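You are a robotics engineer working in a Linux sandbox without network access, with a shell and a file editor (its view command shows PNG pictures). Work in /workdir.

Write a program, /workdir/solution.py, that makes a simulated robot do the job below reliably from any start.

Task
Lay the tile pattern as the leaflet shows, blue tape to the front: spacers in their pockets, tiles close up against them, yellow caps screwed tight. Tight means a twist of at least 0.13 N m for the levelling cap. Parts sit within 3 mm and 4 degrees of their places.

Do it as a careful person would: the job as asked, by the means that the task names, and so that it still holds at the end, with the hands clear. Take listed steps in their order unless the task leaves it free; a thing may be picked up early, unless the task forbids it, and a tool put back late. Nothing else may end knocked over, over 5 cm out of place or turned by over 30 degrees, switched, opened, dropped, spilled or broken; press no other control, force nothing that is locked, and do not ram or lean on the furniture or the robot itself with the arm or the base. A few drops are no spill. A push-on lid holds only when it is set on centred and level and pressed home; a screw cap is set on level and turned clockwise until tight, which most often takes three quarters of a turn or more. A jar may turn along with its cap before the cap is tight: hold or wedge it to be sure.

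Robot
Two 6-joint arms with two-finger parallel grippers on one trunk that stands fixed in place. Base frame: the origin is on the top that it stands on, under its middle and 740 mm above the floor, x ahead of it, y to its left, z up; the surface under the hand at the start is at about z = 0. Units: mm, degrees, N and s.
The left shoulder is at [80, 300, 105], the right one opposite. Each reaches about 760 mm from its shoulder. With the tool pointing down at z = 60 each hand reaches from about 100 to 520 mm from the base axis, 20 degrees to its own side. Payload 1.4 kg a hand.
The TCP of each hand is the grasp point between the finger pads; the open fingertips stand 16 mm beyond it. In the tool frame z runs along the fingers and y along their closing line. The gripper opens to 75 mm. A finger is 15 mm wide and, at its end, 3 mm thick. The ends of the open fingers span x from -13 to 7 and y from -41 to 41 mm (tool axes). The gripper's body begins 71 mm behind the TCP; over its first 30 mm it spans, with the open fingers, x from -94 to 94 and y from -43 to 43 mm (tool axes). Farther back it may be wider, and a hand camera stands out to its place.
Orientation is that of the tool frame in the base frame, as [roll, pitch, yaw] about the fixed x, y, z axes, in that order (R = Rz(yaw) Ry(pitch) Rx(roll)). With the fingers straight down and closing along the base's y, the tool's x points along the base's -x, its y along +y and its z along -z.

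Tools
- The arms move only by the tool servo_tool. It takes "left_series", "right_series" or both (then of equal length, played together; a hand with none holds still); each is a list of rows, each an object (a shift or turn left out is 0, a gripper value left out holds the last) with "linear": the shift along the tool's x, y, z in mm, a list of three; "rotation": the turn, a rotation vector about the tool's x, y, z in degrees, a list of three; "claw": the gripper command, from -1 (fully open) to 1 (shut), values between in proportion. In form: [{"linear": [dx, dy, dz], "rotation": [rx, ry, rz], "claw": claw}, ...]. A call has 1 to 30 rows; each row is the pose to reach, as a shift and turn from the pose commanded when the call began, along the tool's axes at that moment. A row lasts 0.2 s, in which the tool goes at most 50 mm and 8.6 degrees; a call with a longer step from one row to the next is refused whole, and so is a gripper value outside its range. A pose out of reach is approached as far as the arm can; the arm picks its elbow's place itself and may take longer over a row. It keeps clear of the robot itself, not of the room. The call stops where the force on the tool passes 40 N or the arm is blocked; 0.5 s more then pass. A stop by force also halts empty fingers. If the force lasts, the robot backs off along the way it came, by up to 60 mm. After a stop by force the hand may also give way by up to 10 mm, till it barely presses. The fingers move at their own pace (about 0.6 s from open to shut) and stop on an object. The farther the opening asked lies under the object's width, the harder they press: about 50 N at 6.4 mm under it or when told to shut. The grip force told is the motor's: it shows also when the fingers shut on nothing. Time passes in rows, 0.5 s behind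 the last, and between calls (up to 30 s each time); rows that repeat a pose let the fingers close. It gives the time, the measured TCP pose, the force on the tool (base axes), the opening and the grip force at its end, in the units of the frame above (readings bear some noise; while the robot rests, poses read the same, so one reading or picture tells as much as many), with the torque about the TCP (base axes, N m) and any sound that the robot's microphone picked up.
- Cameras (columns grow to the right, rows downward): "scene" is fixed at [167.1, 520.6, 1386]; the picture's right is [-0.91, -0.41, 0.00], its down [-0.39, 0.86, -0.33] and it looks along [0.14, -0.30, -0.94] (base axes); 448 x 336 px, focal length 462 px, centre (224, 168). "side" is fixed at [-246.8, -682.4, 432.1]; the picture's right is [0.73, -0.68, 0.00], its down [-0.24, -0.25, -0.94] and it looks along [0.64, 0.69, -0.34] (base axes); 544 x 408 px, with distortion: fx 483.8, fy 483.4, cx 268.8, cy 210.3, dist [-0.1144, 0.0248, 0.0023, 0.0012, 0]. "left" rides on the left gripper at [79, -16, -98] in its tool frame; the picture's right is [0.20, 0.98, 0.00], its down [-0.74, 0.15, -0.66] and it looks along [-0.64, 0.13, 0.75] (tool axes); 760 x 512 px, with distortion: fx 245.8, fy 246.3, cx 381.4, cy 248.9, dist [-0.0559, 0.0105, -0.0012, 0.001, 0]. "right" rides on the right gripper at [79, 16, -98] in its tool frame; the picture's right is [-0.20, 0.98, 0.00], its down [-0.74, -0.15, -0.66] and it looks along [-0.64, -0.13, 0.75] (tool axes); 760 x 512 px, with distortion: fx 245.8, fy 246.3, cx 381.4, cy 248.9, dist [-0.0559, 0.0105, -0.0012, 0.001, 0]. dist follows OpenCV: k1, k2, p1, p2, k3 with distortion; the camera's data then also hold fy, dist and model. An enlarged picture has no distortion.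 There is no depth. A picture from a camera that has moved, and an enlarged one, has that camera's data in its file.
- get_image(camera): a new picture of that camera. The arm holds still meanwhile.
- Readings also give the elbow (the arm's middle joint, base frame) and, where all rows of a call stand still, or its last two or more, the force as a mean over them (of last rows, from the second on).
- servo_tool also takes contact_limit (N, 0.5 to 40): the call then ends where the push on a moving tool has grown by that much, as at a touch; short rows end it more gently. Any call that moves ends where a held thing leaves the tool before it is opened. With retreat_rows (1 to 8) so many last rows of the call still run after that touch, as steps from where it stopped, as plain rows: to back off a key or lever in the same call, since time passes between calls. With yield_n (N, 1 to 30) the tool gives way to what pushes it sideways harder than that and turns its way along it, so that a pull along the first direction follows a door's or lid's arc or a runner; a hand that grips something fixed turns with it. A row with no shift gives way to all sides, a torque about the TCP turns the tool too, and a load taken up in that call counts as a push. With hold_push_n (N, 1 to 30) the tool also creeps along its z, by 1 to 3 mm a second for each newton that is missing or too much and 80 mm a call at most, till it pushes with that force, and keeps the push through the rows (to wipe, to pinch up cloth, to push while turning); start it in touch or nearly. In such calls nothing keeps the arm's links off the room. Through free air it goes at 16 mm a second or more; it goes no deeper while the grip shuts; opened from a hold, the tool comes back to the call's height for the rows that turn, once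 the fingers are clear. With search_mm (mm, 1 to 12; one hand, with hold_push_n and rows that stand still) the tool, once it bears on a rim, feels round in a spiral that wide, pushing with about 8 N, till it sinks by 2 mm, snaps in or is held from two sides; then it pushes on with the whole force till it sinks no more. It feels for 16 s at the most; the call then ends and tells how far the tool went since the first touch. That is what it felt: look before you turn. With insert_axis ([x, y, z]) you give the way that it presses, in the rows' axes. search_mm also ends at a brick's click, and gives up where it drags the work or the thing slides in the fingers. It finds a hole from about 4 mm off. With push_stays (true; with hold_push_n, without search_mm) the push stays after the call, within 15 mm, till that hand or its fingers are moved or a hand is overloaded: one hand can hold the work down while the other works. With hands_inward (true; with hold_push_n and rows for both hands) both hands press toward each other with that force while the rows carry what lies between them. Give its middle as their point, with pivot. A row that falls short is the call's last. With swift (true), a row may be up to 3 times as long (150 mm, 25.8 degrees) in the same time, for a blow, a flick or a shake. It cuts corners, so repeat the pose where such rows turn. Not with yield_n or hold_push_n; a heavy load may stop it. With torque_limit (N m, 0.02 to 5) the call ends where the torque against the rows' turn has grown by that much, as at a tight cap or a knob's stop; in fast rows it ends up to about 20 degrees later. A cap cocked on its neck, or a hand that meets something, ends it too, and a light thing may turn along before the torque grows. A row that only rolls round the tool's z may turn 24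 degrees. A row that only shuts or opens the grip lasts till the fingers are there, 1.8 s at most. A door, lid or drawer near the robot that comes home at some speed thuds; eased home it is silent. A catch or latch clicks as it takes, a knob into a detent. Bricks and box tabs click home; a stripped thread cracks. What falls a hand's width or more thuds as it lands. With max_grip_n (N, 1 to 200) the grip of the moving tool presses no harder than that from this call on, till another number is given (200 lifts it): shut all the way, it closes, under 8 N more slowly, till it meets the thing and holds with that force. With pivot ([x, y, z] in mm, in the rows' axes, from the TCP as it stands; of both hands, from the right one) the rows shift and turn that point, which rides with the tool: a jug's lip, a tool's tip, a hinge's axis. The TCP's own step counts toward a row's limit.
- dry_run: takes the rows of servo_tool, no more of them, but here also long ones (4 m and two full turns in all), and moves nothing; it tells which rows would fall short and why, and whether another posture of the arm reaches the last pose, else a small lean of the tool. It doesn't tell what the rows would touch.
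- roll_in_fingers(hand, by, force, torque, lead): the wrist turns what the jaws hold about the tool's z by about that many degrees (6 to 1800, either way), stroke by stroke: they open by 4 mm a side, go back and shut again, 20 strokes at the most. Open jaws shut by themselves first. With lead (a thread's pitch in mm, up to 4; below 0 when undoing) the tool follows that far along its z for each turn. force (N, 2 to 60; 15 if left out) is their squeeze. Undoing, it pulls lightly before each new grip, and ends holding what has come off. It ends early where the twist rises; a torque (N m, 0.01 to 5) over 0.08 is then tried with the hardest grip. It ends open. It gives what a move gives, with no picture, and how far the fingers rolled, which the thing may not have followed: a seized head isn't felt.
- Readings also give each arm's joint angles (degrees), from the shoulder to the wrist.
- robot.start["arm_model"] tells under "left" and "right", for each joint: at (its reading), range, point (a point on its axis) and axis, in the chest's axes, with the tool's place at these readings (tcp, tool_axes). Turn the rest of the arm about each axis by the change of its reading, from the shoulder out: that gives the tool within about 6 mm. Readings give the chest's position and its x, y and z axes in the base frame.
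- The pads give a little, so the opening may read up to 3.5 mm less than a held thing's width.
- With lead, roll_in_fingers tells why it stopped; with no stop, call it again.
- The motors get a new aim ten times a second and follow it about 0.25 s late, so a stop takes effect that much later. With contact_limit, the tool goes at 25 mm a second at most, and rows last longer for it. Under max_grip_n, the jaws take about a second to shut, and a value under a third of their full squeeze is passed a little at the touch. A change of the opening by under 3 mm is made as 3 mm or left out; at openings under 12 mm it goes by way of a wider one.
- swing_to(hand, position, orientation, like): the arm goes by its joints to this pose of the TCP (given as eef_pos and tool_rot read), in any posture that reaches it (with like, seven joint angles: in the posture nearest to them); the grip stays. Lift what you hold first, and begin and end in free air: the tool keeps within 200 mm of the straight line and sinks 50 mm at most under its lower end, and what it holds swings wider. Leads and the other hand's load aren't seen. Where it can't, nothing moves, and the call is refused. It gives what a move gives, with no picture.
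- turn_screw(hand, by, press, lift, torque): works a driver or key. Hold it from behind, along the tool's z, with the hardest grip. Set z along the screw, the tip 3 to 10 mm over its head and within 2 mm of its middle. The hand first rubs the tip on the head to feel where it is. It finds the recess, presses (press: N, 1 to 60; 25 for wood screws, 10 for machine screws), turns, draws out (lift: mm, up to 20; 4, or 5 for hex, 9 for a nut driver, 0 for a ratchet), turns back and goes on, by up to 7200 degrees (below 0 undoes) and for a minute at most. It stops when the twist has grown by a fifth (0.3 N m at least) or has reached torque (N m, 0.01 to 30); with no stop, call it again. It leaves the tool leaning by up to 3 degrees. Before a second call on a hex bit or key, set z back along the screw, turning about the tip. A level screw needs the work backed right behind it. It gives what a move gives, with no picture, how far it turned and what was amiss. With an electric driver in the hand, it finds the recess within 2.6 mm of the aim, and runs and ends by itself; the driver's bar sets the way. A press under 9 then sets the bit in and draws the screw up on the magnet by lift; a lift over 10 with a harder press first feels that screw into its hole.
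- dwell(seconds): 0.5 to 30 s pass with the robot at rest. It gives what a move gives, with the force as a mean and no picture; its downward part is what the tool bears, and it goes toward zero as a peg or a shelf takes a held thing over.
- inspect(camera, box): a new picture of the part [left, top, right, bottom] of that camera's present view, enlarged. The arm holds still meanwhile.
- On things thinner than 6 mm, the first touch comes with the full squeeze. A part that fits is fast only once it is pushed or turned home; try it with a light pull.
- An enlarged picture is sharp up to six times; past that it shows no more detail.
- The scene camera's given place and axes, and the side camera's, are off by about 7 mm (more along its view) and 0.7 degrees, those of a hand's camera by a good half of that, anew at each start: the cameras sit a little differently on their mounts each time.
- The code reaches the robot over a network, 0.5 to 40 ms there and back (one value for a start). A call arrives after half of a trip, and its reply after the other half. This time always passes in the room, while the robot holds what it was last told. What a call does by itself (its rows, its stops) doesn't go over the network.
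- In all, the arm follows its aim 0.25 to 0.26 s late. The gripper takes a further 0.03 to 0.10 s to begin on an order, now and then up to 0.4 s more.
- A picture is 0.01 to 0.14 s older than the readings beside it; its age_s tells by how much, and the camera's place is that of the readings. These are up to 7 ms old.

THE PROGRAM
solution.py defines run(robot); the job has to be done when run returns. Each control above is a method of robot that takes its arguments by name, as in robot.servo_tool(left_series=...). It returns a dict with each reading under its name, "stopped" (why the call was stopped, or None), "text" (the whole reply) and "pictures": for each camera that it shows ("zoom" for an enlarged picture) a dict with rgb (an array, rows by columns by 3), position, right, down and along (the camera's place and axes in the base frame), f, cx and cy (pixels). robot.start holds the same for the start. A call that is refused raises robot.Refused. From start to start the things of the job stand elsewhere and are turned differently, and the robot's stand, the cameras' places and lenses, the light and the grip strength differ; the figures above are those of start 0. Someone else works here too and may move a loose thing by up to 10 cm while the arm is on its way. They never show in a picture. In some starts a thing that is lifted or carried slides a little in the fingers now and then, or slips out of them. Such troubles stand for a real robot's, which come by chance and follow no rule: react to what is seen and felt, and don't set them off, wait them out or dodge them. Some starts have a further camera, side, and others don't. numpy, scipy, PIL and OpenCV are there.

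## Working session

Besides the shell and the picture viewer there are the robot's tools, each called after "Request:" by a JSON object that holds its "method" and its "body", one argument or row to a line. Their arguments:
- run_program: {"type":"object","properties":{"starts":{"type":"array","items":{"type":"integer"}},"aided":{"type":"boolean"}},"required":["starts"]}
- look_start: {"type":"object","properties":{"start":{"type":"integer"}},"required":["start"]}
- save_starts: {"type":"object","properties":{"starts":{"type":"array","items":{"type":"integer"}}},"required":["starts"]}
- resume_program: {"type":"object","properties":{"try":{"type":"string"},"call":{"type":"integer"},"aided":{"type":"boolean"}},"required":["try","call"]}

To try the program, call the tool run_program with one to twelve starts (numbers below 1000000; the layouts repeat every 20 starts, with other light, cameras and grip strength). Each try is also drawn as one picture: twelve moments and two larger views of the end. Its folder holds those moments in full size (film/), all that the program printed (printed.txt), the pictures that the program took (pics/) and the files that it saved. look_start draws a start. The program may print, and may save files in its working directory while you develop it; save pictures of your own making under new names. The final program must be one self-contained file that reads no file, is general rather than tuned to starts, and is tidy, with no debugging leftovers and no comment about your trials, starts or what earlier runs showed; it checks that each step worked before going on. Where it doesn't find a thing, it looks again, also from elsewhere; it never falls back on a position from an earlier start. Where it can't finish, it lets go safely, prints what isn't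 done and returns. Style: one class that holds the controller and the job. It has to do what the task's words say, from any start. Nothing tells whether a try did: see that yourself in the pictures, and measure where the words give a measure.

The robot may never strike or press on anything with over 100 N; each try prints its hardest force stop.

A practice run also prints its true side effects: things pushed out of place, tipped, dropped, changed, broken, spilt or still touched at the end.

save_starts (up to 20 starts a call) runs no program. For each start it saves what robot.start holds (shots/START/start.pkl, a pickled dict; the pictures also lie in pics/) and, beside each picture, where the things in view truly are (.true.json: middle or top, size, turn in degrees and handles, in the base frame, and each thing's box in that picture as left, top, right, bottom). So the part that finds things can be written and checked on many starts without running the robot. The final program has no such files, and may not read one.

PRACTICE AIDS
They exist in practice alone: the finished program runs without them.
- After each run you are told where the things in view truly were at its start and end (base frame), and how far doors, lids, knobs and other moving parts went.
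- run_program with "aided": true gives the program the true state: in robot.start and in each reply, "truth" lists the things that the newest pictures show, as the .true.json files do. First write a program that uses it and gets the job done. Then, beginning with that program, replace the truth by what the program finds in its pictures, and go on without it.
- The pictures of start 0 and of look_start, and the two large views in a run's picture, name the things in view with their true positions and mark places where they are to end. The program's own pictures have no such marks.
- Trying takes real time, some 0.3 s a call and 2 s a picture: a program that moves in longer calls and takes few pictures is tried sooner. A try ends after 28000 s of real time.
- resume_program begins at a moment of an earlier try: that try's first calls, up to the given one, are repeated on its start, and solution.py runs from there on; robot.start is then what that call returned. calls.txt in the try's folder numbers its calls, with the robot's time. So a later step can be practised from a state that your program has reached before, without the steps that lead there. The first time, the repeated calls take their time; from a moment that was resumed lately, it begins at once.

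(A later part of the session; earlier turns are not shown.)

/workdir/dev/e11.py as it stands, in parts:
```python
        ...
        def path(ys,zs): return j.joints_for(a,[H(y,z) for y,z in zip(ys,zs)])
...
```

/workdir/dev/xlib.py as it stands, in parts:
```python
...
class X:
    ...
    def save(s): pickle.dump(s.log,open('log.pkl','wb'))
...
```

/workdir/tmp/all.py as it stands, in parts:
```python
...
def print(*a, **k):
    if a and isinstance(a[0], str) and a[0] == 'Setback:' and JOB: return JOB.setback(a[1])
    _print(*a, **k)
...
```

View /workdir/tmp/a.png

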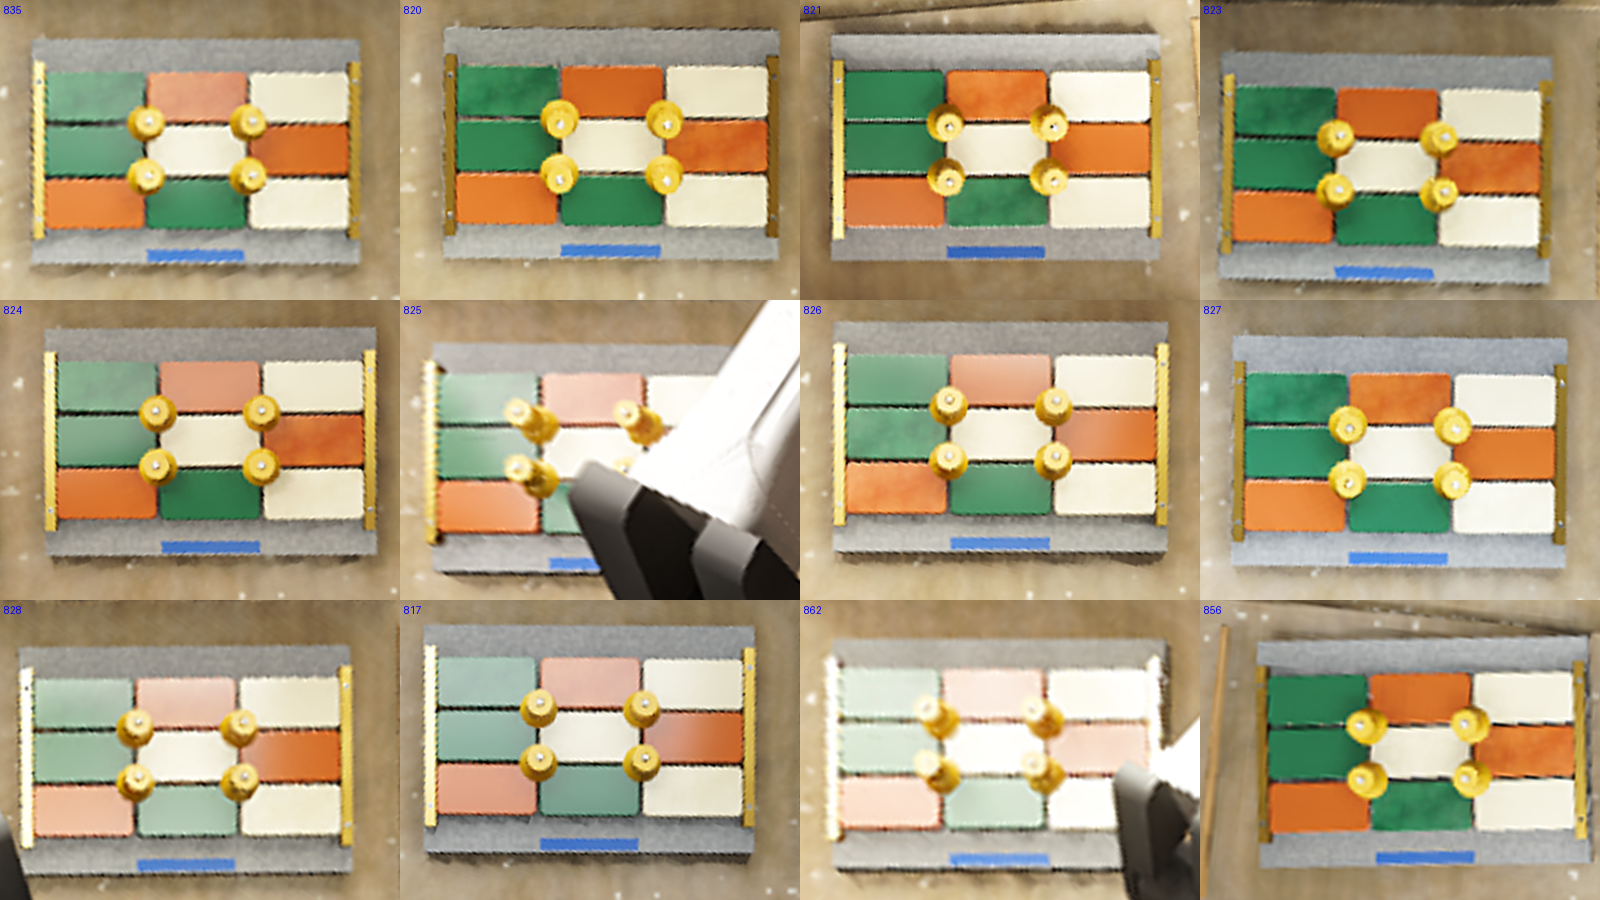

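View /workdir/runs/047_start835/film.png

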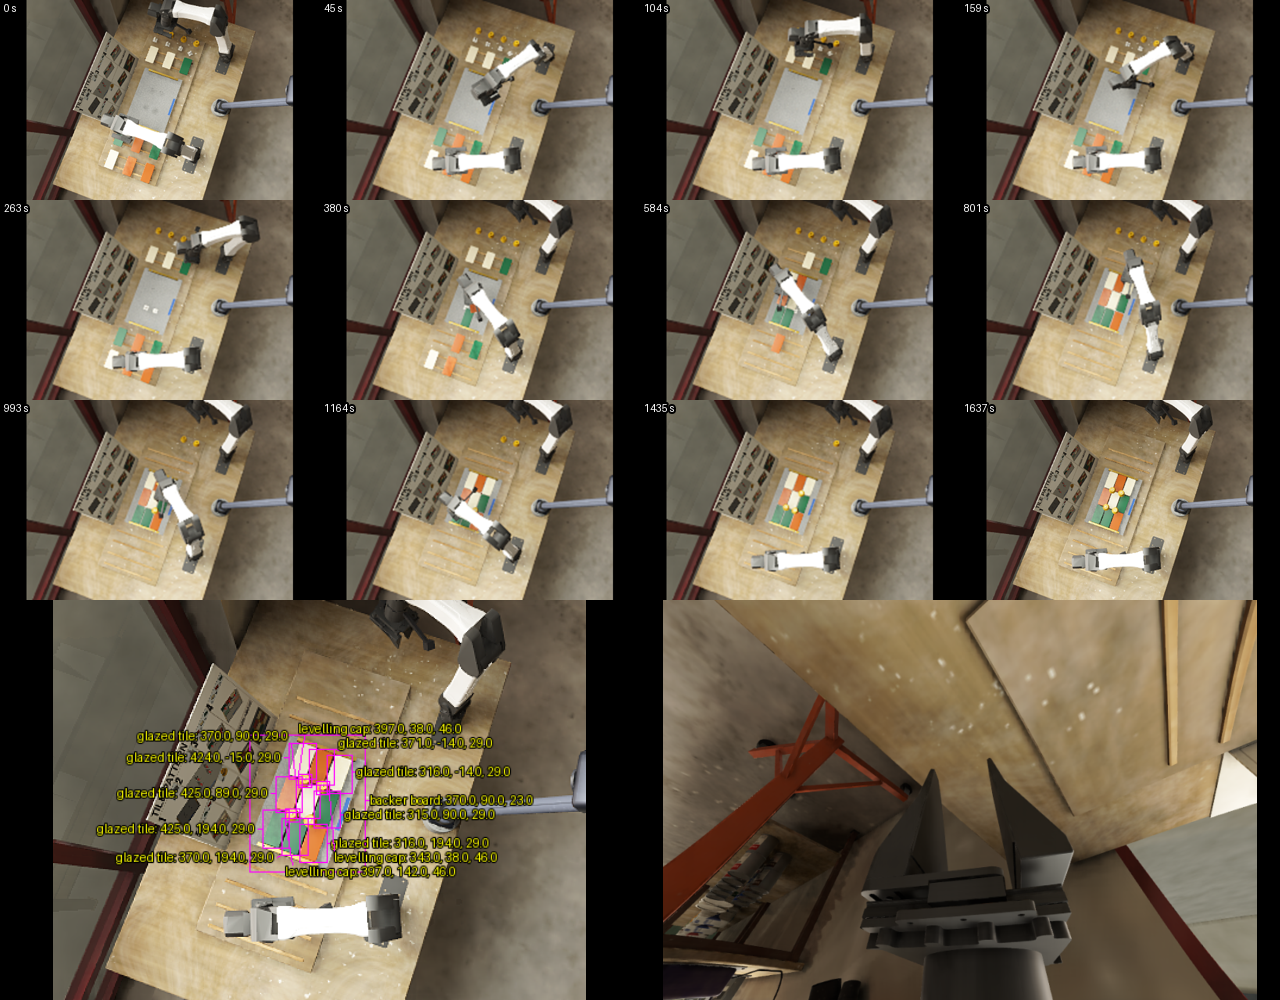

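```bash
cd /workdir && python3 - <<'P'
import glob,os
from PIL import Image
ims=[]
for s in (825,835):
    fs=[f for f in sorted(glob.glob(f'runs/047_start{s}/pics/*.png'),key=lambda f:int(os.path.basename(f).split('_')[0])) if 'zoom' not in f]
    pick=[fs[-3],fs[-1]] if s==825 else [fs[-1]]
    if s==835: pick=[f for f in sorted(glob.glob(f'runs/047_start{s}/pics/*.png'),key=lambda f:int(os.path.basename(f).split('_')[0])) if 'zoom' not in f and 200<int(os.path.basename(f).split('_')[0])<260][-1:]+pick
    print(pick); ims+=[Image.open(f).convert('RGB') for f in pick]
W=Image.new('RGB',(1520,1024))
for k,i in enumerate(ims): W.paste(i.resize((760,512)),((k%2)*760,(k//2)*512))
W.save('tmp/b.png')
P
```

```text
['runs/047_start825/pics/853_left.png', 'runs/047_start825/pics/895_left.png']
['runs/047_start835/pics/258_left.png', 'runs/047_start835/pics/918_left.png']
```

View /workdir/tmp/b.png

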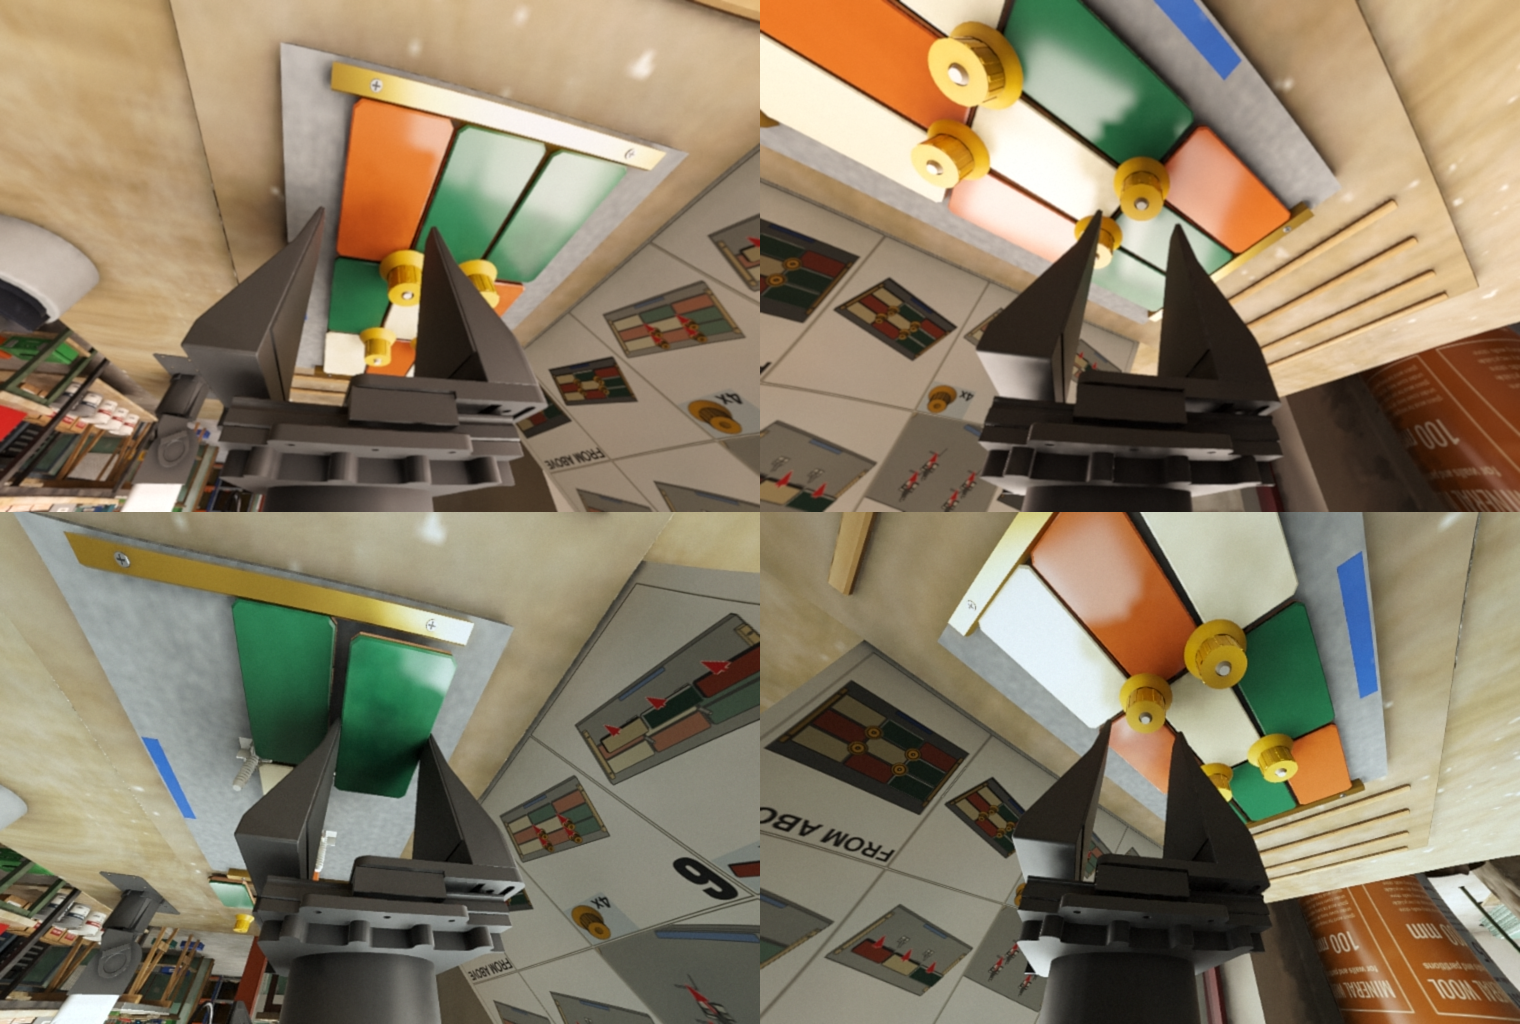

